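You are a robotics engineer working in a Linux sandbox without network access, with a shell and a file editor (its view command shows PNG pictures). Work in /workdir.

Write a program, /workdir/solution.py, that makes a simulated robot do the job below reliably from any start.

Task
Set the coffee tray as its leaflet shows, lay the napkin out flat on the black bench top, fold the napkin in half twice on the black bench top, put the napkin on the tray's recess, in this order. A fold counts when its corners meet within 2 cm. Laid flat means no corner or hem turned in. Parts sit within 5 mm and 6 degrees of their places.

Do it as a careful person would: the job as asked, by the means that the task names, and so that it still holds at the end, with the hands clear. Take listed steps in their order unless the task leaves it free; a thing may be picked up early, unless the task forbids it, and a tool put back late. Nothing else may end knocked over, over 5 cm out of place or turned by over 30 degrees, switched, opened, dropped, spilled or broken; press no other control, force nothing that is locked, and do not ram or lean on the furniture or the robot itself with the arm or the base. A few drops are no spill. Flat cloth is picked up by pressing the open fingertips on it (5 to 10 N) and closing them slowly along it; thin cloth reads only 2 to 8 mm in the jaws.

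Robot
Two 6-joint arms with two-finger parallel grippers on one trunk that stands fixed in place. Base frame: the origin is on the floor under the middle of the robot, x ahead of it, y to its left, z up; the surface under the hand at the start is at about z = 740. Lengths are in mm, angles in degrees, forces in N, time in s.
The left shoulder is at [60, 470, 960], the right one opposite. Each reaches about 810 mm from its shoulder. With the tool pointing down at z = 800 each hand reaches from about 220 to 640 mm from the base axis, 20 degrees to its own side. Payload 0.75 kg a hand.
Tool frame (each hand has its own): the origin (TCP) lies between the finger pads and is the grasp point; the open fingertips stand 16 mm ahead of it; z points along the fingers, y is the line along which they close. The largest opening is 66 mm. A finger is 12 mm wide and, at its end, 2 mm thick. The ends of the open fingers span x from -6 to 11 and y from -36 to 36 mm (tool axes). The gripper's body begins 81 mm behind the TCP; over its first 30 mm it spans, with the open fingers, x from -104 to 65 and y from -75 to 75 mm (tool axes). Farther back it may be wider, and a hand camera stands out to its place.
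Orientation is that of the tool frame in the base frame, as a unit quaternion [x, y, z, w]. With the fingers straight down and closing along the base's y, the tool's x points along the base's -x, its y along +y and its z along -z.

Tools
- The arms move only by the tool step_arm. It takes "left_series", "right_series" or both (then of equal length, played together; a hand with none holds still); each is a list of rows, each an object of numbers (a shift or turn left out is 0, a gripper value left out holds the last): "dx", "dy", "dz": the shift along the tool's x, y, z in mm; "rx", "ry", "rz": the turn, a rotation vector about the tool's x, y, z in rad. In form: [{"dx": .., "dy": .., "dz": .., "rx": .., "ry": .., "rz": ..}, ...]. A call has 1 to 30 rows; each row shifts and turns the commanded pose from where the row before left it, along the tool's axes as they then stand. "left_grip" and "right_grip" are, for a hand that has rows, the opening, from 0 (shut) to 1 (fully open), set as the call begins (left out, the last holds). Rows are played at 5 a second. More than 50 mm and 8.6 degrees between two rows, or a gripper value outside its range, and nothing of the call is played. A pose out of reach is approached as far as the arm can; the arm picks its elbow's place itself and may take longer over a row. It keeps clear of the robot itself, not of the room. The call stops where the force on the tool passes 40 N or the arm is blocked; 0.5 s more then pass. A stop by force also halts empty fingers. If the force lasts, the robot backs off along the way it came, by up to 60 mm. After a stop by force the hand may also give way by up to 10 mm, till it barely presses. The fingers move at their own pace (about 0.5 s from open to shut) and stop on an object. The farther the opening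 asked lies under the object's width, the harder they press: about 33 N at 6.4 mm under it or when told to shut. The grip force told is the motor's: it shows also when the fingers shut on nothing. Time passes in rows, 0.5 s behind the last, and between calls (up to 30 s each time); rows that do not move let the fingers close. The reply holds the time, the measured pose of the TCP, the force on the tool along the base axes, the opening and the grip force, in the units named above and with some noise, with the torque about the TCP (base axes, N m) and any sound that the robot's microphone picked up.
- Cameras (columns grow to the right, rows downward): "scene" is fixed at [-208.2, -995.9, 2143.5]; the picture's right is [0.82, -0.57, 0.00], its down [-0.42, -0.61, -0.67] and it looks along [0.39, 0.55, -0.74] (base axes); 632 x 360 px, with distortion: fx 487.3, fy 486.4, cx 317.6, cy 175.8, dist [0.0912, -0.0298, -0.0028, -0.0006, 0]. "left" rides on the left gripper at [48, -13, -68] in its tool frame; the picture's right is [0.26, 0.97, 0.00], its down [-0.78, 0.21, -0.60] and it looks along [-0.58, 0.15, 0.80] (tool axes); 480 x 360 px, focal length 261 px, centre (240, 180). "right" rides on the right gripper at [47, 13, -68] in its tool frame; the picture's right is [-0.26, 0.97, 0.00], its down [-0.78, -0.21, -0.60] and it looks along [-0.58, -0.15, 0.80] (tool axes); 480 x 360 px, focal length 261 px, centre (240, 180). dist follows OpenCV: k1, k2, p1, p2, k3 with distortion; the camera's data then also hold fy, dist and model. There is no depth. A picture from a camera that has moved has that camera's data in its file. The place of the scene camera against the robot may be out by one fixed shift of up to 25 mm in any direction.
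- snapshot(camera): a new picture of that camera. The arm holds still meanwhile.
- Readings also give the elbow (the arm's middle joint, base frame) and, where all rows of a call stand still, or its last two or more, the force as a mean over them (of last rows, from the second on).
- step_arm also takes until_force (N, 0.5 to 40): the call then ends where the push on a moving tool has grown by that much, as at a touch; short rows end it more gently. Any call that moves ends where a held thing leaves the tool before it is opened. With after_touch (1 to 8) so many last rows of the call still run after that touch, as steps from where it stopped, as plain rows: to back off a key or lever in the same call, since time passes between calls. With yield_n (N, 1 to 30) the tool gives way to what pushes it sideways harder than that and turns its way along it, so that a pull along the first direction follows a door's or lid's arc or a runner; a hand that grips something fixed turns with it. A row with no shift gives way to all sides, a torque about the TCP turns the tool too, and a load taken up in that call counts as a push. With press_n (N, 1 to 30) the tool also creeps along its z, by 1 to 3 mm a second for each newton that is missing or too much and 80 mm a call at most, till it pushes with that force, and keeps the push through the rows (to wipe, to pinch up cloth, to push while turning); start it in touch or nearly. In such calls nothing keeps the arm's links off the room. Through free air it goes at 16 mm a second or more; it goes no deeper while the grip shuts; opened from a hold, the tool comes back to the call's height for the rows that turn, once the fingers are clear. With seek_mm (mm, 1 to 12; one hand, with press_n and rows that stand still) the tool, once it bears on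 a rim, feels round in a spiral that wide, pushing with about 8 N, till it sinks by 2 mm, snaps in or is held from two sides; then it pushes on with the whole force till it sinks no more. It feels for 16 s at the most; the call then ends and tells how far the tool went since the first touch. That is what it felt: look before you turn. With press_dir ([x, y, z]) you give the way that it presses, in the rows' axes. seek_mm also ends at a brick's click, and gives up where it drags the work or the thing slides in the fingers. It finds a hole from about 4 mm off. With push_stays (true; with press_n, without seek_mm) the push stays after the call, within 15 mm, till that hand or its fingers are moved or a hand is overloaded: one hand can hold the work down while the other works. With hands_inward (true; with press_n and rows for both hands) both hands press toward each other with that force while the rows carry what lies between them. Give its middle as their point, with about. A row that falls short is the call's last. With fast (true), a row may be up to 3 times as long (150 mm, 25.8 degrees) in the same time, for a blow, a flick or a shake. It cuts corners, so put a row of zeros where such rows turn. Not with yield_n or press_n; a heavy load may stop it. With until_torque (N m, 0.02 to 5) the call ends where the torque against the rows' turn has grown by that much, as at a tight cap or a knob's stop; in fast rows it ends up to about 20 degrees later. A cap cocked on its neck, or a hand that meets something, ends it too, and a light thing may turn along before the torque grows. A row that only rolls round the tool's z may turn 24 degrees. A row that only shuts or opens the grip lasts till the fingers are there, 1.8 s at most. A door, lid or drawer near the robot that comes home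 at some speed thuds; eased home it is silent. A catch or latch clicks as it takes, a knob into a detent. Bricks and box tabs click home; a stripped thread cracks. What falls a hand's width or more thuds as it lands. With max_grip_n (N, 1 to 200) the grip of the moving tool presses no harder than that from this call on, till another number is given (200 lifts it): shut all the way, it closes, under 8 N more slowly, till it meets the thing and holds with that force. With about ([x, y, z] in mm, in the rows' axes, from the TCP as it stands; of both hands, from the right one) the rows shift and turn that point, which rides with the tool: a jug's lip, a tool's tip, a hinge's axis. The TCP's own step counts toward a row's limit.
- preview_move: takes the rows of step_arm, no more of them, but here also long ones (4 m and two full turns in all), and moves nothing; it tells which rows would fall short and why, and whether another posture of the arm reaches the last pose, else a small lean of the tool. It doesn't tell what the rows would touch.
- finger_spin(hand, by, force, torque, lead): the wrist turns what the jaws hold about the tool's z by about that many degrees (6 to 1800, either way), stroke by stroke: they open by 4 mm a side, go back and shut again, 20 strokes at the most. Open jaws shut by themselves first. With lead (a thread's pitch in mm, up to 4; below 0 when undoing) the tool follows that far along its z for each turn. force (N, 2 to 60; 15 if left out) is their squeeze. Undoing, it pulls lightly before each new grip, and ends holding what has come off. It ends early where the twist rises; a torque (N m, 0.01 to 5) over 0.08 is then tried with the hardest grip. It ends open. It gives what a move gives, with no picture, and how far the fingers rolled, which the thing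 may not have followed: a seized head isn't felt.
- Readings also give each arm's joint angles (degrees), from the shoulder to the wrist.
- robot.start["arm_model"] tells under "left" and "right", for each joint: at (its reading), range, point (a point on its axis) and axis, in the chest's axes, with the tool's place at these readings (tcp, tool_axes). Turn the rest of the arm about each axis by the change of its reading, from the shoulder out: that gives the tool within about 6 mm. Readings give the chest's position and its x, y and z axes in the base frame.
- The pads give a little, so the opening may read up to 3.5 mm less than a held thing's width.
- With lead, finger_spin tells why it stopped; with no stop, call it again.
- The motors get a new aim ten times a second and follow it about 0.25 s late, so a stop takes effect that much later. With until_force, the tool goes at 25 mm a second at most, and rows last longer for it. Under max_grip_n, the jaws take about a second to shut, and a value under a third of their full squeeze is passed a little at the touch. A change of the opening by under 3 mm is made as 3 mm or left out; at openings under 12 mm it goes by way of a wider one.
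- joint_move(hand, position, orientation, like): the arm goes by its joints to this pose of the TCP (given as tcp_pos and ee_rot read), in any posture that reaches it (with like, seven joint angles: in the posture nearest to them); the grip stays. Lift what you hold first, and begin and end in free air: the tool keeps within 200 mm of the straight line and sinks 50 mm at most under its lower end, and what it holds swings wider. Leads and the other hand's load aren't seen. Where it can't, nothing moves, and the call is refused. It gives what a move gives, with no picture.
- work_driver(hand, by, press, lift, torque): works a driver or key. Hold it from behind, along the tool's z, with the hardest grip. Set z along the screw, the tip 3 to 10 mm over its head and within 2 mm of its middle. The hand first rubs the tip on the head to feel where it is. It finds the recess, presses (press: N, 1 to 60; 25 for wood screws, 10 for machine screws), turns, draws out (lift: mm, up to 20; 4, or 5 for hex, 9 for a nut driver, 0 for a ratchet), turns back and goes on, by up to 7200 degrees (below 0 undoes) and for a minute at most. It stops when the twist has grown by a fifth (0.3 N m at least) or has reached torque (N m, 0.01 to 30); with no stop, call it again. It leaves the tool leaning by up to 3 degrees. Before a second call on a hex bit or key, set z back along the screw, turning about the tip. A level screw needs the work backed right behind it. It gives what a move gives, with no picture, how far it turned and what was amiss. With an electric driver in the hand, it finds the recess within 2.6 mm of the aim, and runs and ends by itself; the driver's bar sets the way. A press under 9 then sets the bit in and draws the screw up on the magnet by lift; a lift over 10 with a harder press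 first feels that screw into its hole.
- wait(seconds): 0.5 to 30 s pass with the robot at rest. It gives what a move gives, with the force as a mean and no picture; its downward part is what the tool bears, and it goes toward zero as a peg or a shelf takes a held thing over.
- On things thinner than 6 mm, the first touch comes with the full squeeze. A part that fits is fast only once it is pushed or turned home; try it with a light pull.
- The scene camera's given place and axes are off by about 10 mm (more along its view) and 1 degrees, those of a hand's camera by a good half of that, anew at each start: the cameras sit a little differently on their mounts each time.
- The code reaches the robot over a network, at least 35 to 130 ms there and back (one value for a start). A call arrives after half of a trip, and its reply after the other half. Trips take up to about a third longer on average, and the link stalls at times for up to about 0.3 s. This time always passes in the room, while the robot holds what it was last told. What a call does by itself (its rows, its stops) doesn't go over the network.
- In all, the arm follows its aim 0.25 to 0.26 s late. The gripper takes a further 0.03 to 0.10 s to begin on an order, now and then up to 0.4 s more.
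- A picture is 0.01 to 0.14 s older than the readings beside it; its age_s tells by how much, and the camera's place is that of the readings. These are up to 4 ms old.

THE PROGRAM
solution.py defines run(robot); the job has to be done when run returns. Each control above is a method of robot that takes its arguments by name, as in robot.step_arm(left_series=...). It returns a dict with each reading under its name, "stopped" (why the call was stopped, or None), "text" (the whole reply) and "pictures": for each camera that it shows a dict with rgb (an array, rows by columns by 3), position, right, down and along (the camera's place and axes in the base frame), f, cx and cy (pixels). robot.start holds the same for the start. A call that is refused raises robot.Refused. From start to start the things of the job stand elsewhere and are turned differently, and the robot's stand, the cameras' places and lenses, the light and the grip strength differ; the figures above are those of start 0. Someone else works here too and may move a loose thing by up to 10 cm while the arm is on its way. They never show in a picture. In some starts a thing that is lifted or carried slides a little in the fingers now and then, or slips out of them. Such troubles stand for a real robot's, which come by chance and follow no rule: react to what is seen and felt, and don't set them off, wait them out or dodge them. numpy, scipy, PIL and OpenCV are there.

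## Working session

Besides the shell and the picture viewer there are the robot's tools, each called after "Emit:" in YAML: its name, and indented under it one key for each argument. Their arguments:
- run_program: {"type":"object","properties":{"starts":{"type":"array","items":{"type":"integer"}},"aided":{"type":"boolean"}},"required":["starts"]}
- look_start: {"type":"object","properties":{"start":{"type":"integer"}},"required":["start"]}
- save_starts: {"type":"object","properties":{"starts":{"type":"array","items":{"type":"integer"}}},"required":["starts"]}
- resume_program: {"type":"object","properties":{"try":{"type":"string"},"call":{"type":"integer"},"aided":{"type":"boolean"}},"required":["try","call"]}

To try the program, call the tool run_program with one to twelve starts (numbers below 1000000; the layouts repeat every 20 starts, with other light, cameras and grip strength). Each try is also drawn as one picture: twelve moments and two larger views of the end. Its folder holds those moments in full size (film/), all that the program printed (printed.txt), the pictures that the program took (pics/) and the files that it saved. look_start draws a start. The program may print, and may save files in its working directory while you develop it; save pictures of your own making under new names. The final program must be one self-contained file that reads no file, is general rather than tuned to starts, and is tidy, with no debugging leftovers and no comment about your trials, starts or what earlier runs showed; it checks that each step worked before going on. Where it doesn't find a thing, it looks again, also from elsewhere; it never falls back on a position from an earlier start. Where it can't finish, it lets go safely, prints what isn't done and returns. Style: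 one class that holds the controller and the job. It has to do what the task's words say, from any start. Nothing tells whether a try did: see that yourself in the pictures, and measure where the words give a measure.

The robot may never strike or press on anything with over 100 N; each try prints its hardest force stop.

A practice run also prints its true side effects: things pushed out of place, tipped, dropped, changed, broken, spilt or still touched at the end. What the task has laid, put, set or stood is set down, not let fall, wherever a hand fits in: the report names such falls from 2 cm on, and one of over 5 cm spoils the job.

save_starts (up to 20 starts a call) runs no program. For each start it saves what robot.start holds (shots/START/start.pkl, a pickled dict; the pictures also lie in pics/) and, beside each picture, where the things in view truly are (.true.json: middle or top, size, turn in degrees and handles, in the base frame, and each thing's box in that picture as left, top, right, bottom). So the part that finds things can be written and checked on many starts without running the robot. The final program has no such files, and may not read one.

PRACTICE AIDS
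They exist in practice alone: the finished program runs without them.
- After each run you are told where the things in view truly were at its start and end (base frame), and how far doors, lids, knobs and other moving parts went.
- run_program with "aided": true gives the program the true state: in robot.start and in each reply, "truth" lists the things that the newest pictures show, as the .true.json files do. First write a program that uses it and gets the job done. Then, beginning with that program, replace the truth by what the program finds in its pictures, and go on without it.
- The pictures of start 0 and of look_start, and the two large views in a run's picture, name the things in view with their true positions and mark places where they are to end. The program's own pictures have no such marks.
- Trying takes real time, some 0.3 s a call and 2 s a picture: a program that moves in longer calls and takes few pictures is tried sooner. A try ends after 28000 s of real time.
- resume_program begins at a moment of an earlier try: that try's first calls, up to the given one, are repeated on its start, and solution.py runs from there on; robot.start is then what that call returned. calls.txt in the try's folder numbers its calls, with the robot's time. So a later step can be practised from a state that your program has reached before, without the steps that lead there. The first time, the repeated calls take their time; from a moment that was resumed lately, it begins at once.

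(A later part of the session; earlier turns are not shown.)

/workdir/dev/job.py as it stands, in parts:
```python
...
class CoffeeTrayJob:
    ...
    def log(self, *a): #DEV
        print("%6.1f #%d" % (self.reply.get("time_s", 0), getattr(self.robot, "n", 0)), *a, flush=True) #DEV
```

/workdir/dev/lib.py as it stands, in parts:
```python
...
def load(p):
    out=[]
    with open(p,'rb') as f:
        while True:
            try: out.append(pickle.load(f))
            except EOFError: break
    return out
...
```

```bash
cd /workdir && cat src/30_tray.py src/80_dev.py dev/build.py dev/lib.py dev/replay.py exp/cloth1.py
```

```text
    # ---------------------------------------------------------------- tray and calibration

    def on_tray(self, points, pose=None):
        """Base coordinates of points given in the tray's frame."""
        x, y, yaw = self.estimate[TRAY_POSE] if pose is None else pose
        return np.asarray(points, float) @ turn("z", yaw).T + [x, y, 0.0]

    def to_tray(self, points):
        x, y, yaw = self.estimate[TRAY_POSE]
        return (np.asarray(points, float) - [x, y, 0.0]) @ turn("z", yaw)

    @staticmethod
    def tray_edges(eye):
        """Points and outward normals of the tray's outline and seats, and which belong to the outline."""
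        points, normals = [], []
        for axis, count in ((0, 32), (1, 48)):
            for sign in (-1, 1):
                side = np.zeros((count, 3))
                side[:, axis] = sign * TRAY_HALF[axis]
                side[:, 1 - axis] = np.linspace(-1, 1, count) * (TRAY_HALF[1 - axis] - 4)
                side[:, 2] = np.where(side[:, 0] > PLATE_U, PLATE_Z, RIM_Z)
                if sign * eye[axis] > TRAY_HALF[axis]:
                    side[:, 2] = BENCH_Z
                points.append(side)
                normals.append(np.tile(np.eye(3)[axis] * sign, (count, 1)))
        ring = direction(np.arange(0, 360, 11.25))
        for u, v, radius in SEATS.values():
            points.append([u, v, PLATE_Z] + radius * ring)
            normals.append(ring)
        points = np.vstack(points)
        return points, np.vstack(normals), np.arange(len(points)) < 160

    @staticmethod
    def redness(rgb):
        return np.log((rgb[..., 0] + 8) / (rgb[..., 2] + 8))

    def find_tray(self, views):
        """Rough pose of the tray: an oak-coloured rectangle with the dark bench around it."""
        pitch = 5.0
        grid = self.level_grid((150, -600), (900, 600), PLATE_Z, pitch)
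        oak, dark, seen = (np.zeros(grid.shape[:2], np.float32) for _ in range(3))
        for view in views:
            rgb, free = self.from_above(view, view.rgb, grid), self.from_above(view, view.free, grid)
            red, green = self.redness(rgb), np.log((rgb[..., 1] + 8) / (rgb[..., 2] + 8))
            oak += free * ((red > 0.18) & (red < 0.85) & (green > 0.3 * red) & (green < 0.8 * red))
            dark += free * ((red < 0.12) & (rgb.mean(2) < 120))
            seen += free
        oak, dark = oak / np.maximum(seen, 1), dark / np.maximum(seen, 1)
        best = -np.inf
        for yaw in range(-30, 31, 3):
            local = np.abs(self.level_grid((-225, -225), (226, 226), 0.0, pitch) @ turn("z", yaw))[..., :2]
            outside = (local - TRAY_HALF).max(-1)
            inside, around = np.float32(outside < 0), np.float32((outside > 0) & (outside < 25))
            score = (cv2.filter2D(oak, -1, inside / inside.sum(), borderType=cv2.BORDER_CONSTANT)
                     + 0.5 * cv2.filter2D(dark - oak, -1, around / around.sum(), borderType=cv2.BORDER_CONSTANT))
            if score.max() > best:
                best, pose = score.max(), np.r_[grid[np.unravel_index(score.argmax(), score.shape)][:2], yaw]
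        return pose if best > 0.75 else None

    def tray_free(self, view):
        """Mask of the picture without the fingers and the known parts."""
        free = view.free.copy()
        for part in self.parts.values():
            self.blank(view, free, self.part_hull(part, view))
        return free

    def calibrate(self, view, drift=0.15):
        """Refines the arm's errors and the tray's pose from one picture; tells whether the tray fitted.

        `drift` is how far the tray may have moved since the last picture.
        """
        hand, kept = view.camera, (self.estimate, view.jitter)
        used = np.r_[ERRORS[hand], TRAY_POSE, 37:43]
        prior, spread = np.r_[self.estimate, np.zeros(6)], np.zeros((43, 43))
        spread[:37, :37] = self.covariance
        spread[34:, 34:] += np.diag(np.array([drift, drift, drift / 4, 0.3, 0.3, 0.4, 0.07, 0.07, 0.07]) ** 2)
        state, stiffness = prior.copy(), np.linalg.inv(spread)
        warmth, grey = view.rgb[..., 0] - view.rgb[..., 2], view.rgb.mean(2)

        def pixels_at(values, points, fingers):
            tool, camera = self.view_pose(view, values[:17], values[20:])
            world = np.vstack([self.on_tray(points, values[17:20]), tool[0] + fingers @ tool[1].T])
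            return self.project(view, world, camera)

        def slopes(points, fingers, normals):
            base = pixels_at(state[used], points, fingers)
            moved = [pixels_at(state[used] + 0.01 * e, points, fingers) for e in np.eye(len(used))]
            return np.sum((np.array(moved) - base) * normals, 2).T / 0.01

        reach, information = None, stiffness
        for stage in range(9):
            free = self.tray_free(view)
            points, outward, outline = self.tray_edges(self.to_tray(view.eye))
            yaw = turn("z", self.estimate[TRAY_POSE][2])
            pixels, normals = self.across(view, self.on_tray(points), np.cross(outward, UP) @ yaw.T, outward @ yaw.T)
            shown = sample(free, pixels) > 0.99
            if shown.sum() < 25:
                break
            points, outline, pixels, normals = points[shown], outline[shown], pixels[shown], normals[shown]
            rows = slopes(points, np.zeros((0, 3)), normals)
            if reach is None:
                doubt = np.sqrt(np.einsum("ij,jk,ik->i", rows, spread[np.ix_(used, used)], rows))
                reach = np.clip(2.5 * np.median(doubt), 4.0, 45.0)
            slope, offsets, seen = self.profiles(np.dstack([-warmth, grey]), free, pixels, normals, reach)
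            miss, found = self.peaks(np.where(outline[:, None], slope[..., 0], slope[..., 1]), offsets, seen, 3.0)
            found &= outline | (reach < 7)
            noise = np.where(points[:, 2] == BENCH_Z, 1.5, 0.6) * max(1.0, reach / 3)
            rows, wanted, noise = rows[found], miss[found], noise[found]
            tips, tip_normals, tip_miss = self.finger_misses(view, grey, min(reach, 12.0))
            if len(tips):
                rows = np.vstack([rows, slopes(np.zeros((0, 3)), tips, tip_normals)])
                wanted, noise = np.r_[wanted, tip_miss], np.r_[noise, np.full(len(tips), 3.0 * max(1.0, reach / 3))]
            change = np.zeros(43)
            for _ in range(6):
                left = wanted - rows @ change[used]
                weight = 1 / (noise ** 2 + 2 * left ** 2)
                information, pull = stiffness.copy(), stiffness @ (prior - state)
                information[np.ix_(used, used)] += rows.T * weight @ rows
                pull[used] += rows.T * weight @ wanted
                change = np.linalg.solve(information, pull)
            state += change
            self.estimate, view.jitter = state[:37].copy(), state[37:].copy()
            self.place_view(view)
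            if reach <= 2.5:
                fits = np.abs(left[:found.sum()]) < 0.9
                view.fit = int(fits.sum()), int(shown.sum()), round(float((state - prior) @ stiffness @ (state - prior)))
                if fits.sum() > max(20, 0.55 * shown.sum()) and view.fit[2] < 60:
                    self.covariance = np.linalg.inv(information)[:37, :37]
                    return True
                break
            reach = max(2.5, reach * 0.6)
        self.estimate, view.jitter = kept
        self.place_view(view)
        return False

    def finger_misses(self, view, grey, reach):
        """Points on the empty fingers' edges, their normals in the picture, and how far off they are seen."""
        if self.held[view.camera] or view.gap < 40:
            return np.zeros((0, 3)), None, None
        points, tangents, outward = [], [], []
        for side in (-1, 1):
            for start, end, normal in np.array(FINGER_EDGES):
                points += [(p + [0, view.gap / 2, 0]) * [1, side, 1] for p in np.linspace(start, end, 6)]
                tangents += [(end - start) * [1, side, 1]] * 6
                outward += [normal * [1, side, 1]] * 6
        position, axes = view.tool
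        points = np.array(points)
        pixels, normals = self.across(view, position + points @ axes.T, tangents @ axes.T, outward @ axes.T)
        slope, offsets, seen = self.profiles(grey, np.ones_like(grey), pixels, normals, reach)
        miss, found = self.peaks(slope, offsets, seen, 8.0)
        return points[found], normals[found], miss[found]

    @staticmethod
    def finger_pieces(gap):
        """Corners of convex pieces that make up the fingers."""
        return [np.array([(x, side * (gap / 2 + y), z) for z, *spans in FINGER_SECTIONS[k:k + 2]
                          for x in spans[:2] for y in spans[2:]]) for side in (-1, 1) for k in (0, 1)]

    def survey_poses(self, hand):
        """Varied poses from which the hand's camera sees the tray."""
        target = self.on_tray([30.0, 0.0, PLATE_Z])
        outward = bearing(target - self.shoulder(hand))
        side = SIDE[hand]
        for swing, tilt, roll, distance in ((0, 0, 0, 320), (-35, 10, 0, 240), (35, 15, 0, 300), (0, 30, 100, 250),
                                            (0, 40, 160, 300), (0, 25, -100, 260), (0, -12, 0, 250)):
            for extra, back in ((0, 0), (8, 0), (8, 50), (16, 50), (16, 100), (24, 100), (24, 150)):
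                axes = tool_axes(outward + side * swing, tilt + extra) @ turn("z", side * roll)
                position = self.aim(hand, target - back * direction(outward), distance, axes)
                if self.reaches(hand, position, axes, 3) and position[2] > 880:
                    yield position, axes
                    break

    def locate_tray(self):
        """Finds the tray and calibrates both arms on it."""
        views = [self.make_view(hand, self.robot.start["pictures"][hand]) for hand in SIDE]
        for hand in SIDE:
            self.synchronise(hand)
            self.park(hand)
        pose = self.find_tray(views + [self.snap("scene")])
        for hand in SIDE:
            if pose is None:
                self.swing_to(hand, [330.0, -200.0 * SIDE[hand], 1060.0], tool_axes(35.0 * SIDE[hand]), gap=OPENING)
                views.append(self.snap(hand))
                self.park(hand)
                pose = self.find_tray(views)
        if pose is None:
            raise self.Trouble("the tray was not found")
        self.estimate[TRAY_POSE] = pose

    def calibrate_arm(self, hand):
        good = 0
        for position, axes in self.survey_poses(hand):
            self.swing_to(hand, position, axes, gap=OPENING)
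            view = self.snap(hand)
            good += self.calibrate(view)
            self.log("calibrate", hand, view.q.round(), getattr(view, "fit", None), self.estimate[TRAY_POSE]) #DEV
        if good < 3:
            raise self.Trouble("the %s arm could not be calibrated on the tray" % hand)

    def log(self, *a): #DEV
        print("%6.1f #%d" % (self.reply.get("time_s", 0), getattr(self.robot, "n", 0)), *a, flush=True) #DEV

"""build.py [experiment.py] : concatenates src into solution.py; with an experiment, appends it and records calls; 'final' strips #DEV lines"""
import sys,glob
src=''.join(open(f).read() for f in sorted(glob.glob('/workdir/src/*.py')))
arg=sys.argv[1] if len(sys.argv)>1 else None
open('/workdir/dev/job.py','w').write(src)
if arg=='final':
    open('/workdir/solution.py','w').write(''.join(l for l in src.splitlines(True) if '#DEV' not in l))
elif arg:
    pre="\nimport sys, time, pickle; sys.path.insert(0,'/workdir/dev')\nfrom lib import Rec\nnp.set_printoptions(precision=2,suppress=True,linewidth=200)\n"
    open('/workdir/solution.py','w').write(src+pre+open(arg).read())
import numpy as np, pickle, time
from scipy.spatial.transform import Rotation as Rot
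class Rec:
    """wraps robot and records calls"""
    def __init__(s, robot):
        s.r=robot; s.Refused=robot.Refused; s.start=robot.start; s.f=open('log.pkl','wb'); s.n=0
        pickle.dump(('start',{},robot.start),s.f); s.f.flush()
    def __getattr__(s,name):
        fn=getattr(s.r,name)
        def call(**kw):
            rep=fn(**kw); s.n+=1
            pickle.dump((name,kw,{k:v for k,v in rep.items()}),s.f); s.f.flush()
            return rep
        return call
    def note(s,tag,**kw):
        pickle.dump(('note',dict(tag=tag,**kw),{}),s.f); s.f.flush()
def load(p):
    out=[]
    with open(p,'rb') as f:
        while True:
            try: out.append(pickle.load(f))
            except EOFError: break
    return out
DOWN=np.array([[-1,0,0],[0,1,0],[0,0,-1.]])
def Rz(d): return Rot.from_euler('z',d,degrees=True).as_matrix()
def Ry(d): return Rot.from_euler('y',d,degrees=True).as_matrix()
def Rx(d): return Rot.from_euler('x',d,degrees=True).as_matrix()
def pose(r,h): return np.array(r[h+'_tcp_pos'],float), Rot.from_quat(r[h+'_ee_rot']).as_matrix()
def rows_between(p0,R0,p1,R1,step=40,ang=7.5):
    rv=Rot.from_matrix(R0.T@R1).as_rotvec()
    n=int(max(1,np.ceil(np.linalg.norm(p1-p0)/step),np.ceil(np.degrees(np.linalg.norm(rv))/ang)))
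    rows=[];R=R0
    for i in range(n):
        d=R.T@(p1-p0)/n
        rows.append(dict(dx=d[0],dy=d[1],dz=d[2],rx=rv[0]/n,ry=rv[1]/n,rz=rv[2]/n))
        R=R@Rot.from_rotvec(rv/n).as_matrix()
    return [{k:float(v) for k,v in r.items()} for r in rows]
SG={'left':-1,'right':1}
def rx(a): c,s=np.cos(a),np.sin(a); return np.array([[1,0,0],[0,c,-s],[0,s,c]])
def ry(a): c,s=np.cos(a),np.sin(a); return np.array([[c,0,s],[0,1,0],[-s,0,c]])
def rz(a): c,s=np.cos(a),np.sin(a); return np.array([[c,-s,0],[s,c,0],[0,0,1]])
def shoulder(h): return np.array([60,-470*SG[h],960.])
def fk(h,q):
    """q: 6 joint angles in degrees"""
    s=SG[h]; q=np.radians(q)
    R=rz(s*q[0])@ry(q[1]); p=shoulder(h)+R@[60,0,300.]
    R=R@ry(q[2]); p=p+R@[0,0,300.]
    R=R@rz(s*q[3])@ry(q[4])@rz(s*q[5])
    return p+R@[0,0,200.],R
def ik(h,p,R):
    s=SG[h]; w=p-200*R[:,2]-shoulder(h)
    d=np.linalg.norm(w); L1=np.hypot(60,300); L2=300
    c=(d*d-L1*L1-L2*L2)/(2*L1*L2)
    if abs(c)>1: return None
    e=np.arccos(c); off=np.arctan2(60,300)
    hd=np.arctan2(w[1],w[0]); a=np.arctan2(np.hypot(w[0],w[1]),w[2])-np.arctan2(L2*np.sin(e),L1+L2*np.cos(e))
    q2=a-off; q3=e+off
    M=(rz(hd)@ry(q2+q3)).T@R
    q5=np.arccos(np.clip(M[2,2],-1,1)); q4=np.arctan2(M[1,2],M[0,2]); q6=np.arctan2(M[2,1],-M[2,0])
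    return np.degrees([s*hd,q2,q3,s*q4,q5,s*q6])
def q6(r,h): return np.delete(np.array(r[h+'_joint angles'],float),2)
class Arms:
    def __init__(s,robot):
        s.robot=robot; s.r=robot.start
        s.cmd={h:pose(s.r,h) for h in SG}
        s.cam={}
        for h in SG:
            p,R=pose(s.r,h); c=s.r['pictures'][h]
            s.cam[h]=(R.T@(c['position']-p),R.T@np.stack([c['right'],c['down'],c['along']],1))
    def go(s,h,p,R,grip=None,**kw):
        p=np.array(p,float)
        rows=rows_between(*s.cmd[h],p,R)
        return s.play(h,rows,p,R,grip,**kw)
    def play(s,h,rows,p,R,grip=None,**kw):
        for i in range(0,len(rows),30):
            a={h+'_series':rows[i:i+30]}
            if grip is not None: a[h+'_grip']=grip
            s.r=s.robot.step_arm(**a,**kw)
            if s.r['stopped']: print('stopped',s.r['stopped'])
        s.cmd[h]=(p,R); return s.r
    def goq(s,h,p,R,grip=None):
        p=np.array(p,float)
        q0=ik(h,*s.cmd[h]); q1=ik(h,p,R)
        if q1 is None: print('no ik',p); return None
        n=int(max(2,np.ceil(np.abs(q1-q0).max()/5)))
        rows=[];a=s.cmd[h]
        for i in range(1,n+1):
            b=fk(h,q0+(q1-q0)*i/n); rows+=rows_between(*a,*b,step=49,ang=8.5); a=b
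        return s.play(h,rows,p,R,grip)
    def snap(s,c):
        s.r=s.robot.snapshot(camera=c); return s.r['pictures'][c]
    def aim(s,h,target,dist,R):
        """tool position so that camera axis hits target at dist"""
        cp,cR=s.cam[h]
        return np.array(target,float)-dist*(R@cR[:,2])-R@cp
def tool(yaw,tilt=0,flip=False):
    return Rz(yaw)@Ry(-tilt)@DOWN@(Rz(180) if flip else np.eye(3))
import sys; sys.path.insert(0,'/workdir/dev')
from lib import load, pickle
import job, numpy as np, cv2
from job import *
from mont import mont
np.set_printoptions(precision=2,suppress=True,linewidth=200)
class Fake:
    Refused=Exception
    def __init__(s,L): s.start=L[0][2]
def open_run(run):
    L=load(f'/workdir/runs/{run}/log.pkl'); J=CoffeeTrayJob(Fake(L)); return L,J
def views(L,J,setcal=True):
    """yields (index, call number, view, last note)"""
    note=None; n=0
    for i,(name,kw,r) in enumerate(L):
        if name=='note':
            note=kw
            if setcal and 'est' in kw: J.estimate=kw['est'].copy(); J.covariance=kw['cov'].copy()
            continue
        n+=name!='start'
        if 'left_tcp_pos' in r: J.note(r)
        if name=='snapshot':
            v=J.make_view(kw['camera'],r['pictures'][kw['camera']]); v.raw=r['pictures'][kw['camera']]['rgb']; v.truth=r.get('truth'); v.n=n
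            yield i,n,v,note
def bgr(rgb): return np.clip(rgb,0,255).astype(np.uint8)[...,::-1].copy()
def nap(r): return [t for t in r['truth'] if t['name']=='napkin'][0]
def run(robot):
    t0=time.time(); robot=Rec(robot); J=CoffeeTrayJob(robot)
    J.locate_tray()
    J.calibrate_arm('left'); print(J.estimate[:17]); robot.note('cal',est=J.estimate,cov=J.covariance)
    h='left'
    def look():
        R=tool_axes(-20,-10); J.swing_to(h,J.aim(h,np.array([500,230,740.]),360,R),R,gap=66); r=robot.snapshot(camera=h); N=nap(r); J.log(N['own_corners'],N['lies_open'],N['top_z'],round(time.time()-t0)); return N
    J.swing_to('right',(330,-200,960),tool_axes(70,45))
    N=look()
    for k in range(2):
        C=np.array(N['own_corners']); c=np.array(N['centre']); i=length((C-c)[:,:2]).argmax(); d=unit(at_height(c-C[i],0)); g=at_height(C[i]+d*20,740)
        R=tool_axes(wrap(bearing(d)+20,180)-20,0)
        J.swing_to(h,g+[0,0,80]-R@TIP,R,gap=40); J.line_to(h,g+[0,0,12]-R@TIP,R); J.settle(h,g+[0,0,10]-R@TIP,R,within=(1.5,3,2)); J.snap(h)
        for z in (3,-2,-6):
            J.line_to(h,g+[0,0,z]-R@TIP,R); J.log(z,J.pose(h)[0]+R@TIP-g,J.reply['left_ft_force'])
        J.snap(h)
        for gap in (30,20,10,0): J.set_gap(h,gap); J.log('gap',J.gap[h],J.reply['left_gripper_force'],J.pose(h)[0]+R@TIP-g)
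        J.snap(h)
        ok=J.line_to(h,g+[0,0,100],R); J.log(ok,J.gap[h]); J.snap(h)
        ok=J.line_to(h,(480,200,1140),tool_axes(-30,20)); J.log(ok,J.gap[h]); J.snap('right'); print(nap(robot.snapshot(camera='scene')))
        ok=J.line_to(h,(560,130,1050),tool_axes(-30,20));ok=J.line_to(h,(450,240,850),tool_axes(-30,0)); ok=J.line_to(h,(340,350,770),tool_axes(-30,0))
        J.set_gap(h,40); J.line_to(h,(340,350,900)); N=look()
```

```bash
cd /workdir && cat runs/012_start0/printed.txt | head -60; cat runs/012_start0/calls.txt | tail -50; cat start0/pics/000_scene.true.json 2>/dev/null | head -50; ls start0/pics shots/0 shots/0/pics
```

```text
  10.2 #7 calibrate left [54. 41. 49. -0. 90.  4.] (259, 263, 4) [459.13 -76.16  -1.34]
  12.4 #9 calibrate left [ 38.  32.  79.  10.  61. -53.] (216, 269, 2) [459.84 -78.99  -1.74]
  17.0 #11 calibrate left [ 61.  48.  51.  -9.  52. 112.] (226, 235, 6) [461.71 -78.95  -0.9 ]
  19.7 #13 calibrate left [ 52.  41.  51.  -4.  48. 162.] (282, 289, 4) [461.51 -77.96  -0.69]
  25.3 #15 calibrate left [53. 46. 50. -2. 90.  1.] (284, 289, 2) [460.9  -77.56  -0.64]
[-0.17 -0.28  0.48  2.77 -2.54  1.38  0.16  0.9   0.58  0.25 -0.22 -4.23 -0.12 -1.58  0.71  0.25 -0.18]
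  30.9 #18 [[496.0, 313.0, 742.0], [491.0, 222.0, 740.0], [450.0, 119.0, 741.0], [461.0, 116.0, 743.0]] 0.21 803.0 21
  36.1 #22 3 [ 0.97 -1.17  4.08] [-5.7, 2.4, 2.3]
  37.0 #23 -2 [ 1.18 -0.33  0.67] [-7.9, 3.5, 6.1]
  37.8 #24 -6 [ 1.56 -0.1   0.52] [-8.5, 2.7, 14.1]
  39.0 #26 gap 32.0 7.9 [ 0.36 -0.31  0.4 ]
  39.9 #27 gap 26.2 0.0 [ 0.55 -0.3   0.71]
  45.5 #28 gap 10.2 0.0 [ 0.29 -0.39  0.72]
  51.2 #29 gap 1.7 3.4 [ 0.2  -0.69  0.73]
  52.8 #31 True 1.7
  56.2 #33 True 1.7
{'name': 'napkin', 'centre': [497.0, 194.0, 938.0], 'corners': [[434.0, 169.0, 848.0], [455.0, 145.0, 826.0], [563.0, 203.0, 799.0], [514.0, 257.0, 851.0]], 'top_z': 1153.0, 'own_corners': [[476.0, 209.0, 1151.0], [462.0, 175.0, 878.0], [536.0, 168.0, 745.0], [505.0, 250.0, 881.0]], 'lies_open': 0.1}
  67.7 #42 [[326.0, 350.0, 748.0], [512.0, 149.0, 743.0], [529.0, 208.0, 741.0], [506.0, 188.0, 741.0]] 0.34 796.0 88
  72.8 #47 3 [ 5.49 -2.35  9.39] [-3.0, 2.1, 4.5]
  73.7 #48 -2 [ 5.71 -2.37  4.05] [1.0, 0.4, 3.4]
  74.6 #49 -6 [ 3.94 -2.44  0.26] [-2.5, 0.7, 8.1]
  75.8 #51 gap 30.3 1.7 [ 5.36 -0.32 -0.02]
  77.0 #52 gap 20.4 5.7 [ 5.36 -0.42 -0.02]
  79.0 #53 gap 8.5 0.3 [ 5.1  -0.   -0.03]
  84.6 #54 gap 1.7 16.5 [ 5.22 -0.48 -0.02]
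  86.2 #56 True 1.7
  90.0 #58 True 1.7
{'name': 'napkin', 'centre': [508.0, 192.0, 972.0], 'corners': [[449.0, 198.0, 929.0], [505.0, 118.0, 881.0], [591.0, 205.0, 885.0], [573.0, 235.0, 897.0]], 'top_z': 1152.0, 'own_corners': [[462.0, 217.0, 1133.0], [478.0, 209.0, 908.0], [500.0, 199.0, 779.0], [449.0, 198.0, 929.0]], 'lies_open': 0.09}
 101.6 #67 [[322.0, 364.0, 745.0], [476.0, 194.0, 741.0], [542.0, 158.0, 741.0], [442.0, 140.0, 768.0]] 0.38 773.0 146
18 31.1 s snapshot
19 33.8 s step_arm
20 35.0 s step_arm
21 35.2 s snapshot
22 36.1 s step_arm
23 37.0 s step_arm
24 37.8 s step_arm
25 38.0 s snapshot
26 39.0 s step_arm
27 39.9 s step_arm
28 45.5 s step_arm
29 51.2 s step_arm
30 51.3 s snapshot
31 52.8 s step_arm
32 52.9 s snapshot
33 56.2 s step_arm
34 56.3 s snapshot
35 56.5 s snapshot
36 58.5 s step_arm
37 61.3 s step_arm
38 63.6 s step_arm
39 64.6 s step_arm
40 66.2 s step_arm
41 67.7 s step_arm
42 67.8 s snapshot
43 69.7 s step_arm
44 71.0 s step_arm
45 71.8 s step_arm
46 72.0 s snapshot
47 72.8 s step_arm
48 73.7 s step_arm
49 74.6 s step_arm
50 74.7 s snapshot
51 75.8 s step_arm
52 77.0 s step_arm
53 79.0 s step_arm
54 84.6 s step_arm
55 84.7 s snapshot
56 86.2 s step_arm
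57 86.3 s snapshot
58 90.0 s step_arm
59 90.1 s snapshot
60 90.2 s snapshot
61 92.1 s step_arm
62 94.9 s step_arm
63 97.2 s step_arm
64 98.2 s step_arm
65 100.1 s step_arm
66 101.6 s step_arm
67 101.8 s snapshot
shots/0:
pics
start.pkl

shots/0/pics:
000_left.json
000_left.png
000_left.true.json
000_right.json
000_right.png
000_right.true.json
000_scene.json
000_scene.png
000_scene.true.json

start0/pics:
000_left.json
000_left.png
000_right.json
000_right.png
000_scene.json
000_scene.png
```

View /workdir/start0/pics/000_scene.png

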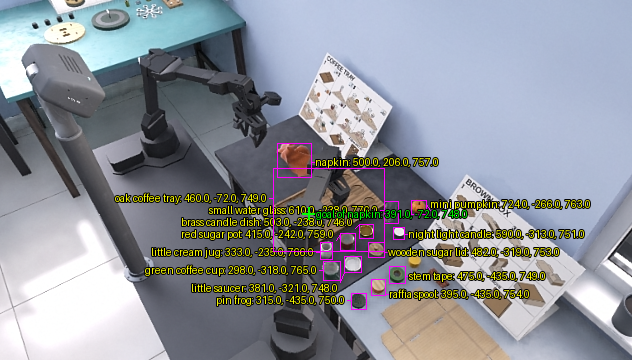

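```bash
cd /workdir && ls runs/012_start0 runs/012_start0/pics | head -70; cat dev/mont.py; python3 dev/mont.py 3 1.3 $(ls runs/012_start0/pics/*.png | tail -15 | head -9)
```

```text
runs/012_start0:
calls.txt
film
film.png
log.pkl
pics
printed.txt
solution.py

runs/012_start0/pics:
000_left.json
000_left.png
000_right.json
000_right.png
000_scene.json
000_scene.png
006_scene.json
006_scene.png
008_left.json
008_left.png
011_left.json
011_left.png
013_left.json
013_left.png
016_left.json
016_left.png
019_left.json
019_left.png
023_left.json
023_left.png
026_left.json
026_left.png
031_left.json
031_left.png
038_left.json
038_left.png
040_left.json
040_left.png
043_right.json
043_right.png
044_scene.json
044_scene.png
052_left.json
052_left.png
057_left.json
057_left.png
061_left.json
061_left.png
068_left.json
068_left.png
070_left.json
070_left.png
073_right.json
073_right.png
074_scene.json
074_scene.png
082_left.json
082_left.png
import sys,cv2,numpy as np
def mont(ims,cols,scale=1,out='/tmp/m.png'):
    ims=[cv2.resize(i,None,fx=scale,fy=scale,interpolation=cv2.INTER_CUBIC if scale>1 else cv2.INTER_AREA) if scale!=1 else i for i in ims]
    H=max(i.shape[0] for i in ims); W=max(i.shape[1] for i in ims)
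    rows=(len(ims)+cols-1)//cols
    M=np.zeros((rows*H,cols*W,3),np.uint8)
    for k,i in enumerate(ims): M[k//cols*H:k//cols*H+i.shape[0],k%cols*W:k%cols*W+i.shape[1]]=i
    cv2.imwrite(out,M)
if __name__=='__main__':
    cols=int(sys.argv[1]); sc=float(sys.argv[2]); ims=[]
    for f in sys.argv[3:]:
        im=cv2.imread(f); cv2.putText(im,f.split('/')[-1][:-4],(3,12),0,0.4,(0,255,255),1); ims.append(im)
    mont(ims,cols,sc)
```

View /tmp/m.png

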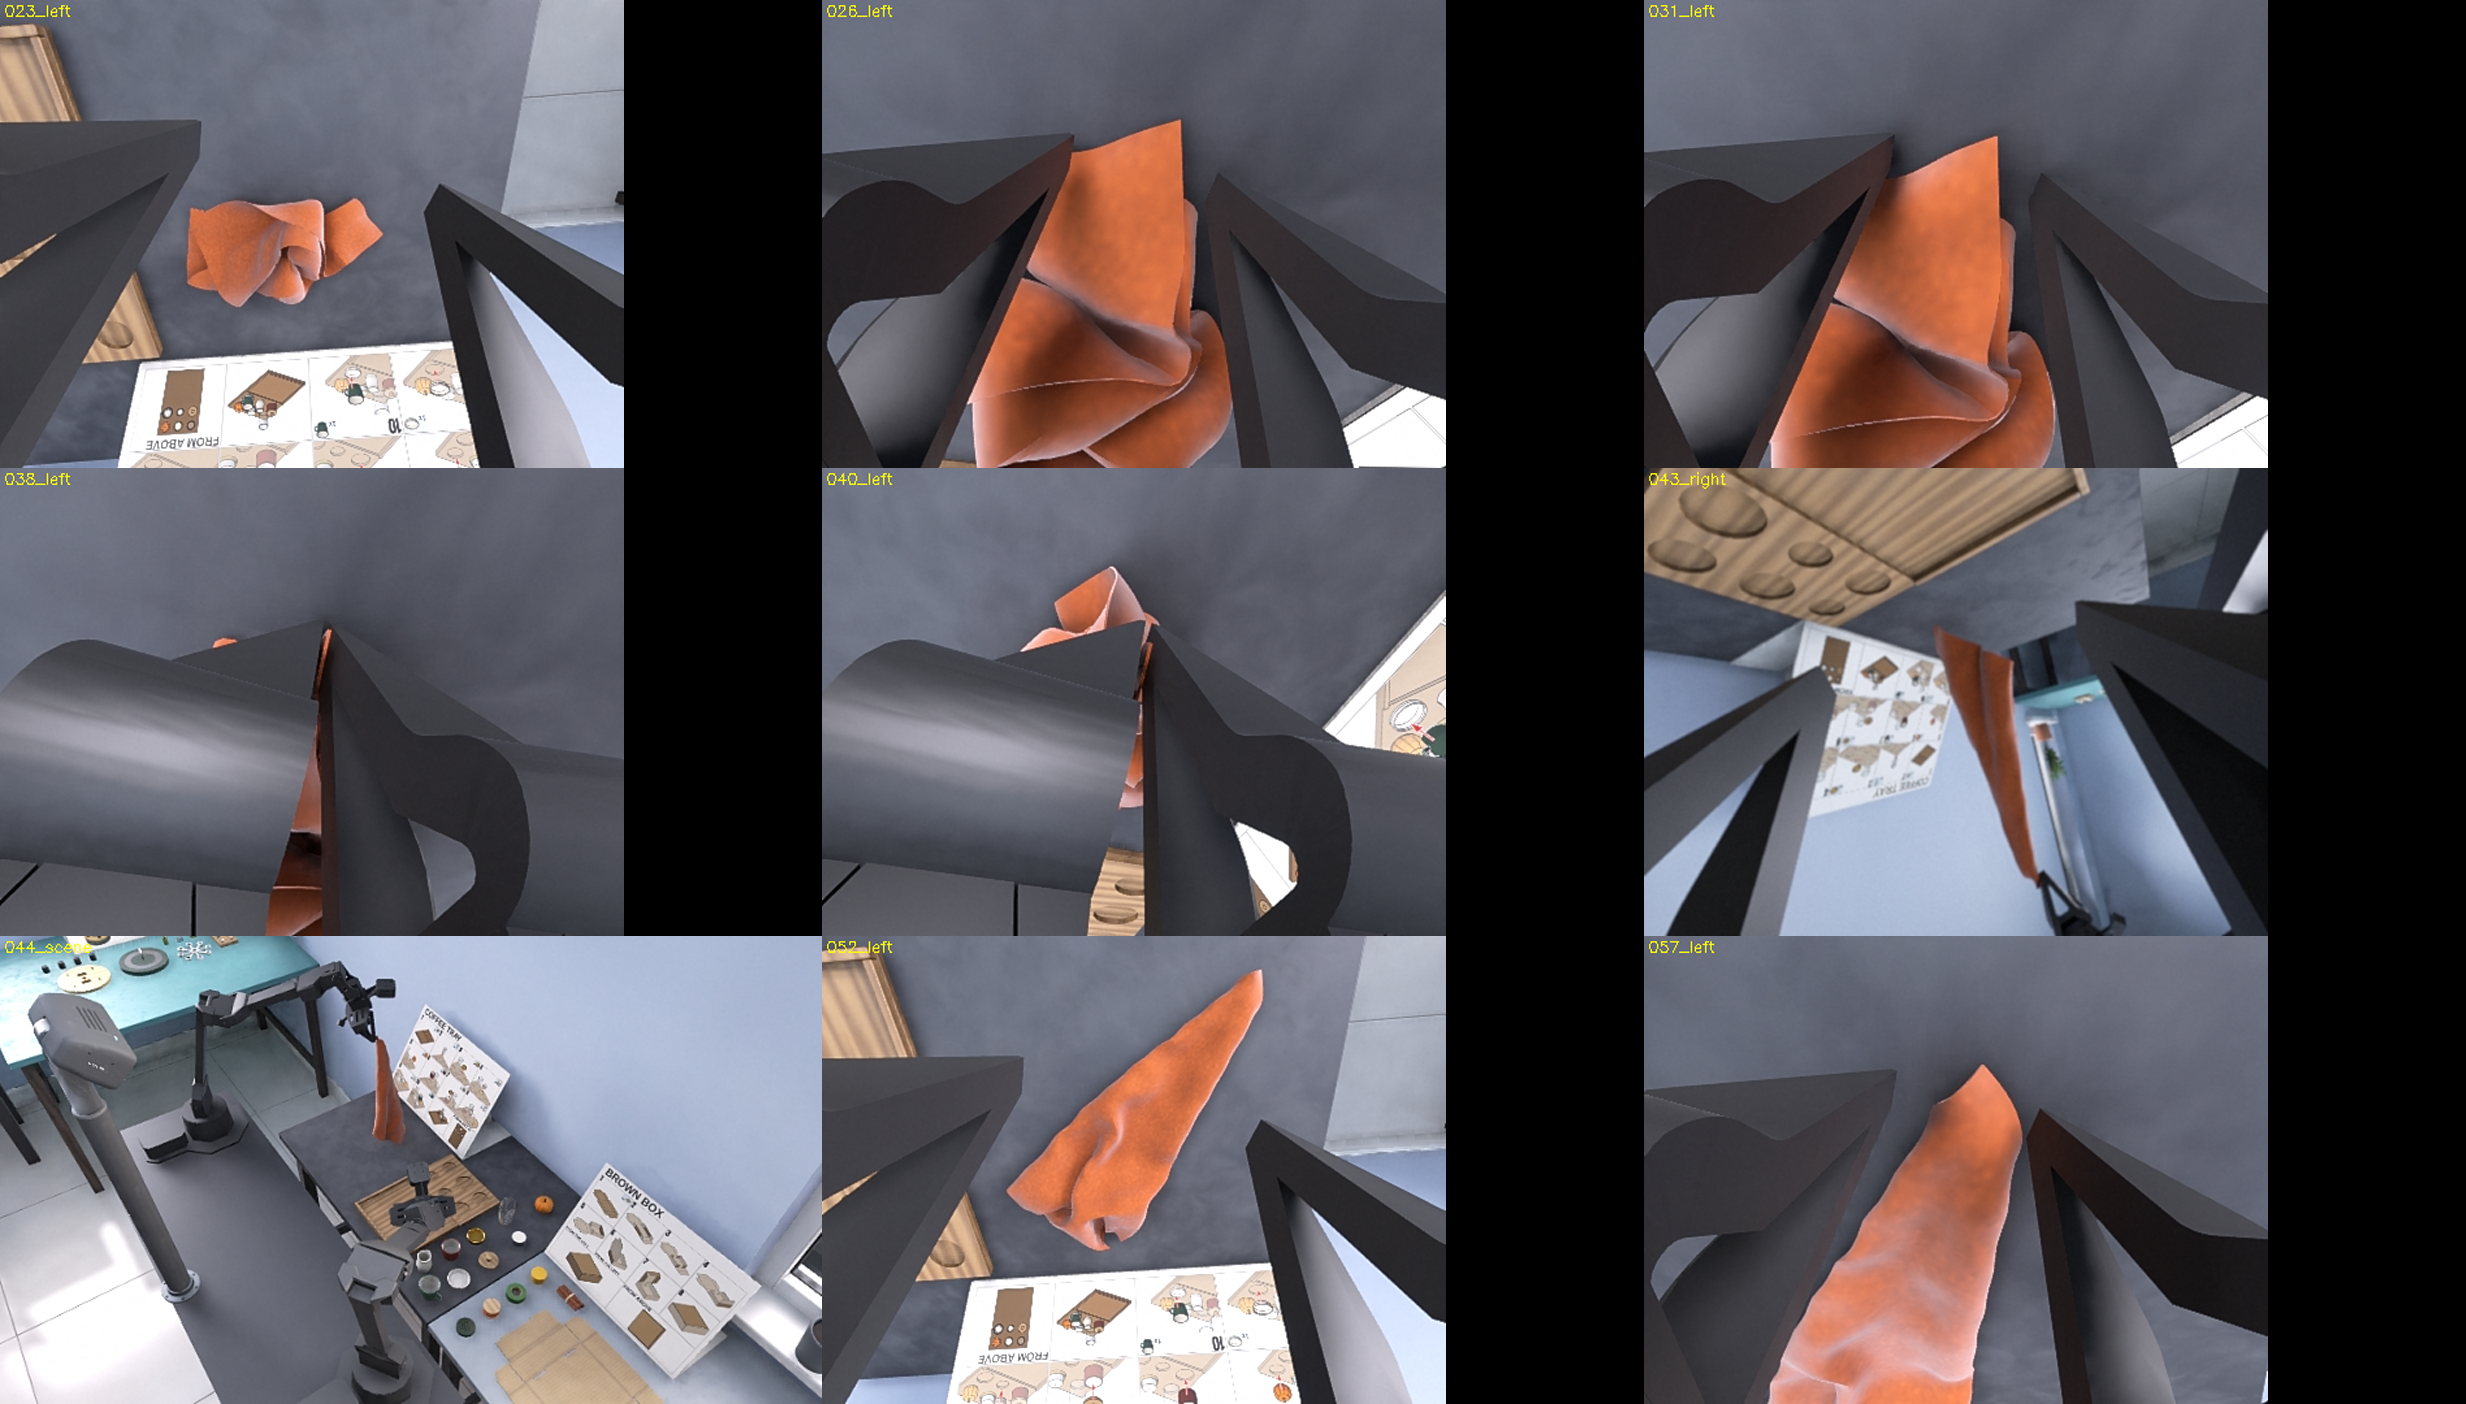

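```bash
cd /workdir && python3 -c "
import sys; sys.path.insert(0,'dev')
from lib import load
L=load('runs/012_start0/log.pkl')
n=0
for name,kw,r in L:
    if name in('note','start'): continue
    n+=1
    if r.get('stopped') or n in (26,27,28,29,53,54): print(n,name,{k:v for k,v in kw.items() if 'series' not in k},r.get('stopped'),r['text'][:900].replace('\n',' | '),'\n')
"; tail -5 runs/012_start0/printed.txt; cat shots/0/pics/000_scene.true.json | head -c 2500
```

```text
26 step_arm {'left_grip': 0.45454545454545453} None time_s: 39.0 | left_tcp_pos: [492.6, 296.7, 755.3] | left_ee_rot: [0.713, 0.701, 0.005, -0.024] | left_ft_force: [-10.9, 4.0, 18.0] | left_mean force: [-10.65, 4.02, 17.45] | left_ft_torque: [0.19, 0.21, 0.02] | left_finger_gap: 32.0 | left_gripper_force: 7.9 | left_joint angles: [22.5, 41.4, 0.0, 88.1, -1.9, 52.8, -67.3] | left_elbow: [285.0, 377.0, 1146.0] | right_tcp_pos: [329.3, -202.2, 957.3] | right_ee_rot: [-0.531, 0.757, 0.214, 0.313] | right_ft_force: [-2.0, -0.3, 3.2] | right_mean force: [-0.3, -0.69, 1.85] | right_ft_torque: [-0.02, 0.06, 0.07] | right_finger_gap: 66.0 | right_gripper_force: 0.0 | right_joint angles: [31.8, -9.5, 0.0, 133.2, 56.4, 31.0, -81.7] | right_elbow: [67.9, -465.0, 1266.0] | left joints allow a turn about the tool's z of: [100.0, -240.0] | chest position: [-0.5, -0.2, 959.9] | chest axes: [[1.0, 0.0, 0.0005], [0.0, 1.0, 0.0001], [-0.0005, -0.0001, 1.0]] 

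27 step_arm {'left_grip': 0.30303030303030304} stopped in row 1 (left hand): the force on the tool passed its limit at 40 N (the readings are from after the stop); the commanded pose is now the measured one time_s: 39.9 | left_tcp_pos: [492.8, 296.7, 755.6] | left_ee_rot: [0.712, 0.702, 0.006, -0.023] | left_ft_force: [-5.0, 1.8, 1.5] | left_mean force: [-10.32, 3.74, 18.49] | left_ft_torque: [-0.17, -0.19, 0.03] | left_finger_gap: 26.2 | left_gripper_force: 0.0 | left_joint angles: [22.5, 41.3, 0.0, 88.3, -2.0, 52.7, -67.0] | left_elbow: [283.9, 376.9, 1146.0] | right_tcp_pos: [328.5, -202.9, 956.5] | right_ee_rot: [-0.531, 0.759, 0.215, 0.31] | right_ft_force: [-2.1, 0.3, 0.1] | right_mean force: [0.1, -1.12, 1.77] | right_ft_torque: [0.02, -0.12, -0.17] | right_finger_gap: 66.0 | right_gripper_force: 0.0 | right_joint angles: [31.8, -9.5, 0.0, 133.2, 55.9, 31.1, -81.1] | right_elbow: [67.9, -465.0, 1266.0] | left joints allow a turn about the tool's z of: [100.0, -240.0] | chest position: [-0.0, -0.1, 959.9] | chest axes: [[1.0, 0.0, 0.0], [0.0, 1.0, 0.0], [0.0, 0.0, 1.0]] | stops so far: 1, the hardest at 40 N | stopped in row 1 (l 

28 step_arm {'left_grip': 0.15151515151515152} None time_s: 45.5 | left_tcp_pos: [492.5, 296.6, 755.6] | left_ee_rot: [0.712, 0.702, 0.004, -0.023] | left_ft_force: [-1.5, 1.2, 0.3] | left_mean force: [-1.93, 0.74, 0.11] | left_ft_torque: [-0.02, -0.15, -0.05] | left_finger_gap: 10.2 | left_gripper_force: 0.0 | left_joint angles: [22.5, 41.3, 0.0, 88.2, -1.9, 52.8, -67.1] | left_elbow: [283.9, 376.9, 1146.0] | right_tcp_pos: [329.1, -202.6, 956.7] | right_ee_rot: [-0.532, 0.758, 0.213, 0.312] | right_ft_force: [-0.5, -0.6, 1.4] | right_mean force: [0.0, -0.57, 0.87] | right_ft_torque: [-0.07, 0.13, 0.12] | right_finger_gap: 66.0 | right_gripper_force: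 0.1 | right_joint angles: [31.8, -9.5, 0.0, 133.2, 56.0, 31.0, -81.4] | right_elbow: [67.9, -465.0, 1266.0] | left joints allow a turn about the tool's z of: [100.0, -240.0] | chest position: [-0.0, -0.1, 959.9] | chest axes: [[1.0, 0.0, 0.0], [0.0, 1.0, 0.0], [0.0, 0.0, 1.0]] | stops so far: 1, the hardest at 40 N 

29 step_arm {'left_grip': 0.0} None time_s: 51.2 | left_tcp_pos: [492.4, 296.3, 755.6] | left_ee_rot: [0.712, 0.702, 0.003, -0.023] | left_ft_force: [-1.9, 0.2, -0.2] | left_mean force: [-1.76, 0.66, -0.04] | left_ft_torque: [0.0, -0.13, -0.05] | left_finger_gap: 1.7 | left_gripper_force: 3.4 | left_joint angles: [22.5, 41.3, 0.0, 88.2, -1.8, 52.8, -67.2] | left_elbow: [283.9, 376.9, 1146.0] | right_tcp_pos: [329.2, -202.6, 956.7] | right_ee_rot: [-0.531, 0.758, 0.213, 0.312] | right_ft_force: [-0.2, -0.3, 0.4] | right_mean force: [-0.03, -0.28, 0.71] | right_ft_torque: [-0.06, 0.07, 0.09] | right_finger_gap: 66.0 | right_gripper_force: 0.0 | right_joint angles: [31.8, -9.5, 0.0, 133.2, 56.0, 30.9, -81.4] | right_elbow: [67.9, -465.0, 1266.0] | left joints allow a turn about the tool's z of: [100.0, -240.0] | chest position: [-0.0, -0.1, 959.9] | chest axes: [[1.0, 0.0, 0.0], [0.0, 1.0, 0.0], [0.0, 0.0, 1.0]] | stops so far: 1, the hardest at 40 N 

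53 step_arm {'left_grip': 0.15151515151515152} stopped in row 1 (left hand): the held thing left the tool; the commanded pose is now the measured one time_s: 79.0 | left_tcp_pos: [343.5, 339.7, 755.1] | left_ee_rot: [0.373, 0.928, 0.007, -0.01] | left_ft_force: [-2.4, 0.1, -0.5] | left_mean force: [-2.08, 2.38, 12.48] | left_ft_torque: [-0.07, -0.2, -0.04] | left_finger_gap: 8.5 | left_gripper_force: 0.3 | left_joint angles: [25.2, 22.1, 0.0, 128.2, -1.5, 31.0, -17.4] | left_elbow: [212.1, 399.0, 1216.1] | right_tcp_pos: [329.3, -202.4, 956.7] | right_ee_rot: [-0.531, 0.758, 0.213, 0.313] | right_ft_force: [-0.3, -0.2, -0.7] | right_mean force: [0.04, 0.12, 0.26] | right_ft_torque: [-0.05, 0.02, 0.02] | right_finger_gap: 66.0 | right_gripper_force: 0.0 | right_joint angles: [31.9, -9.5, 0.0, 133.2, 56.1, 30.8, -81.4] | right_elbow: [67.9, -465.0, 1266.0] | left joints allow a turn about the tool's z of: [160.0, -190.0] | chest position: [-0.0, -0.1, 959.9] | chest axes: [[1.0, 0.0, 0.0], [0.0, 1.0, 0.0], [0.0, 0.0, 1.0]] | stops so far: 1, the hardest at 40 N | stopped in row 1 ( 

54 step_arm {'left_grip': 0.0} None time_s: 84.6 | left_tcp_pos: [343.6, 339.2, 755.1] | left_ee_rot: [0.373, 0.928, 0.006, -0.01] | left_ft_force: [0.9, -0.7, 0.8] | left_mean force: [1.03, -0.59, 0.12] | left_ft_torque: [0.06, 0.1, -0.03] | left_finger_gap: 1.7 | left_gripper_force: 16.5 | left_joint angles: [25.2, 22.1, 0.0, 128.3, -1.2, 30.8, -17.7] | left_elbow: [212.1, 399.0, 1216.1] | right_tcp_pos: [329.3, -202.4, 956.7] | right_ee_rot: [-0.531, 0.758, 0.213, 0.313] | right_ft_force: [0.1, 0.0, -0.1] | right_mean force: [0.07, -0.07, 0.24] | right_ft_torque: [0.0, 0.0, 0.01] | right_finger_gap: 66.0 | right_gripper_force: 0.1 | right_joint angles: [31.9, -9.5, 0.0, 133.2, 56.1, 30.8, -81.4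] | right_elbow: [67.9, -465.0, 1266.0] | left joints allow a turn about the tool's z of: [160.0, -190.0] | chest position: [-0.0, -0.1, 959.9] | chest axes: [[1.0, 0.0, 0.0], [0.0, 1.0, 0.0], [0.0, 0.0, 1.0]] | stops so far: 1, the hardest at 40 N 

  84.6 #54 gap 1.7 16.5 [ 5.22 -0.48 -0.02]
  86.2 #56 True 1.7
  90.0 #58 True 1.7
{'name': 'napkin', 'centre': [508.0, 192.0, 972.0], 'corners': [[449.0, 198.0, 929.0], [505.0, 118.0, 881.0], [591.0, 205.0, 885.0], [573.0, 235.0, 897.0]], 'top_z': 1152.0, 'own_corners': [[462.0, 217.0, 1133.0], [478.0, 209.0, 908.0], [500.0, 199.0, 779.0], [449.0, 198.0, 929.0]], 'lies_open': 0.09}
 101.6 #67 [[322.0, 364.0, 745.0], [476.0, 194.0, 741.0], [542.0, 158.0, 741.0], [442.0, 140.0, 768.0]] 0.38 773.0 146
{"time_s": 0.0, "things": [{"name": "small water glass", "centre": [610.0, -238.0, 776.0], "size": [46.0, 45.0, 72.0], "yaw": -57.0, "tilt": 0, "foot_top_z": [740.0, 812.0], "box": [384, 201, 398, 223]}, {"name": "brass candle dish", "centre": [503.0, -238.0, 746.0], "size": [49.0, 49.0, 12.0], "yaw": -80.0, "tilt": 0, "foot_top_z": [740.0, 752.0], "box": [359, 224, 373, 238]}, {"name": "mini pumpkin", "centre": [724.0, -266.0, 763.0], "size": [51.0, 50.0, 46.0], "yaw": -94.0, "tilt": 0, "foot_top_z": [740.0, 786.0], "box": [411, 200, 426, 214]}, {"name": "red sugar pot", "centre": [415.0, -242.0, 759.0], "size": [50.0, 49.0, 38.0], "yaw": -90.0, "tilt": 0, "foot_top_z": [740.0, 778.0], "box": [340, 233, 355, 250]}, {"name": "little cream jug", "centre": [333.0, -235.0, 766.0], "size": [41.0, 40.0, 52.0], "yaw": -163.0, "tilt": 0, "foot_top_z": [740.0, 792.0], "box": [320, 242, 332, 259]}, {"name": "little saucer", "centre": [381.0, -321.0, 748.0], "size": [58.0, 57.0, 16.0], "yaw": -96.0, "tilt": 0, "foot_top_z": [740.0, 756.0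], "box": [344, 256, 361, 272]}, {"name": "green coffee cup", "centre": [298.0, -318.0, 765.0], "size": [70.0, 53.0, 50.0], "yaw": -84.0, "tilt": 0, "foot_top_z": [740.0, 790.0], "box": [323, 261, 340, 280]}, {"name": "wooden sugar lid", "centre": [482.0, -319.0, 753.0], "size": [52.0, 52.0, 26.0], "yaw": -84.0, "tilt": 0, "foot_top_z": [740.0, 766.0], "box": [368, 242, 384, 257]}, {"name": "night light candle", "centre": [590.0, -313.0, 751.0], "size": [38.0, 38.0, 22.0], "yaw": -112.0, "tilt": 0, "foot_top_z": [740.0, 762.0], "box": [393, 227, 404, 239]}, {"name": "napkin", "centre": [500.0, 206.0, 757.0], "corners": [[453.0, 283.0, 741.0], [450.0, 119.0, 741.0], [533.0, 97.0, 742.0], [496.0, 313.0, 742.0]], "top_z": 803.0, "own_corners": [[496.0, 313.0, 742.0], [491.0, 222.0, 740.0], [450.0, 119.0, 741.0], [461.0, 116.0, 743.0]], "lies_open": 0.21, "box": [277, 143, 311, 177]}, {"name": "black bench top", "top": [545.0, 33.0, 740.0], "size": [790.0, 580.0], "yaw": 90.0}, {"name": "tray's recess", "top": [391.0, -72.0, 748.0], "size": [214.0, 190.0], "yaw": -90.0}, {"name": "oak coffee tray", "centre": [460.0, -72.0, 749.0], "size": [230.0, 344.0, 18.0], "yaw": -90.0, "tilt": 0, "foot_top_z": [740.0, 758.0], "box": [273, 168, 384, 251]}, {"name": "raffia spool", "centre": [395.0, -435.0, 754.0], "size": [42.0, 42.0, 28.0], "yaw": -90.0, "tilt": 0, "foot_top_z": [740.0, 768.0], "box": [371, 279, 385, 295]}, {"name": "pin frog", "cen
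```

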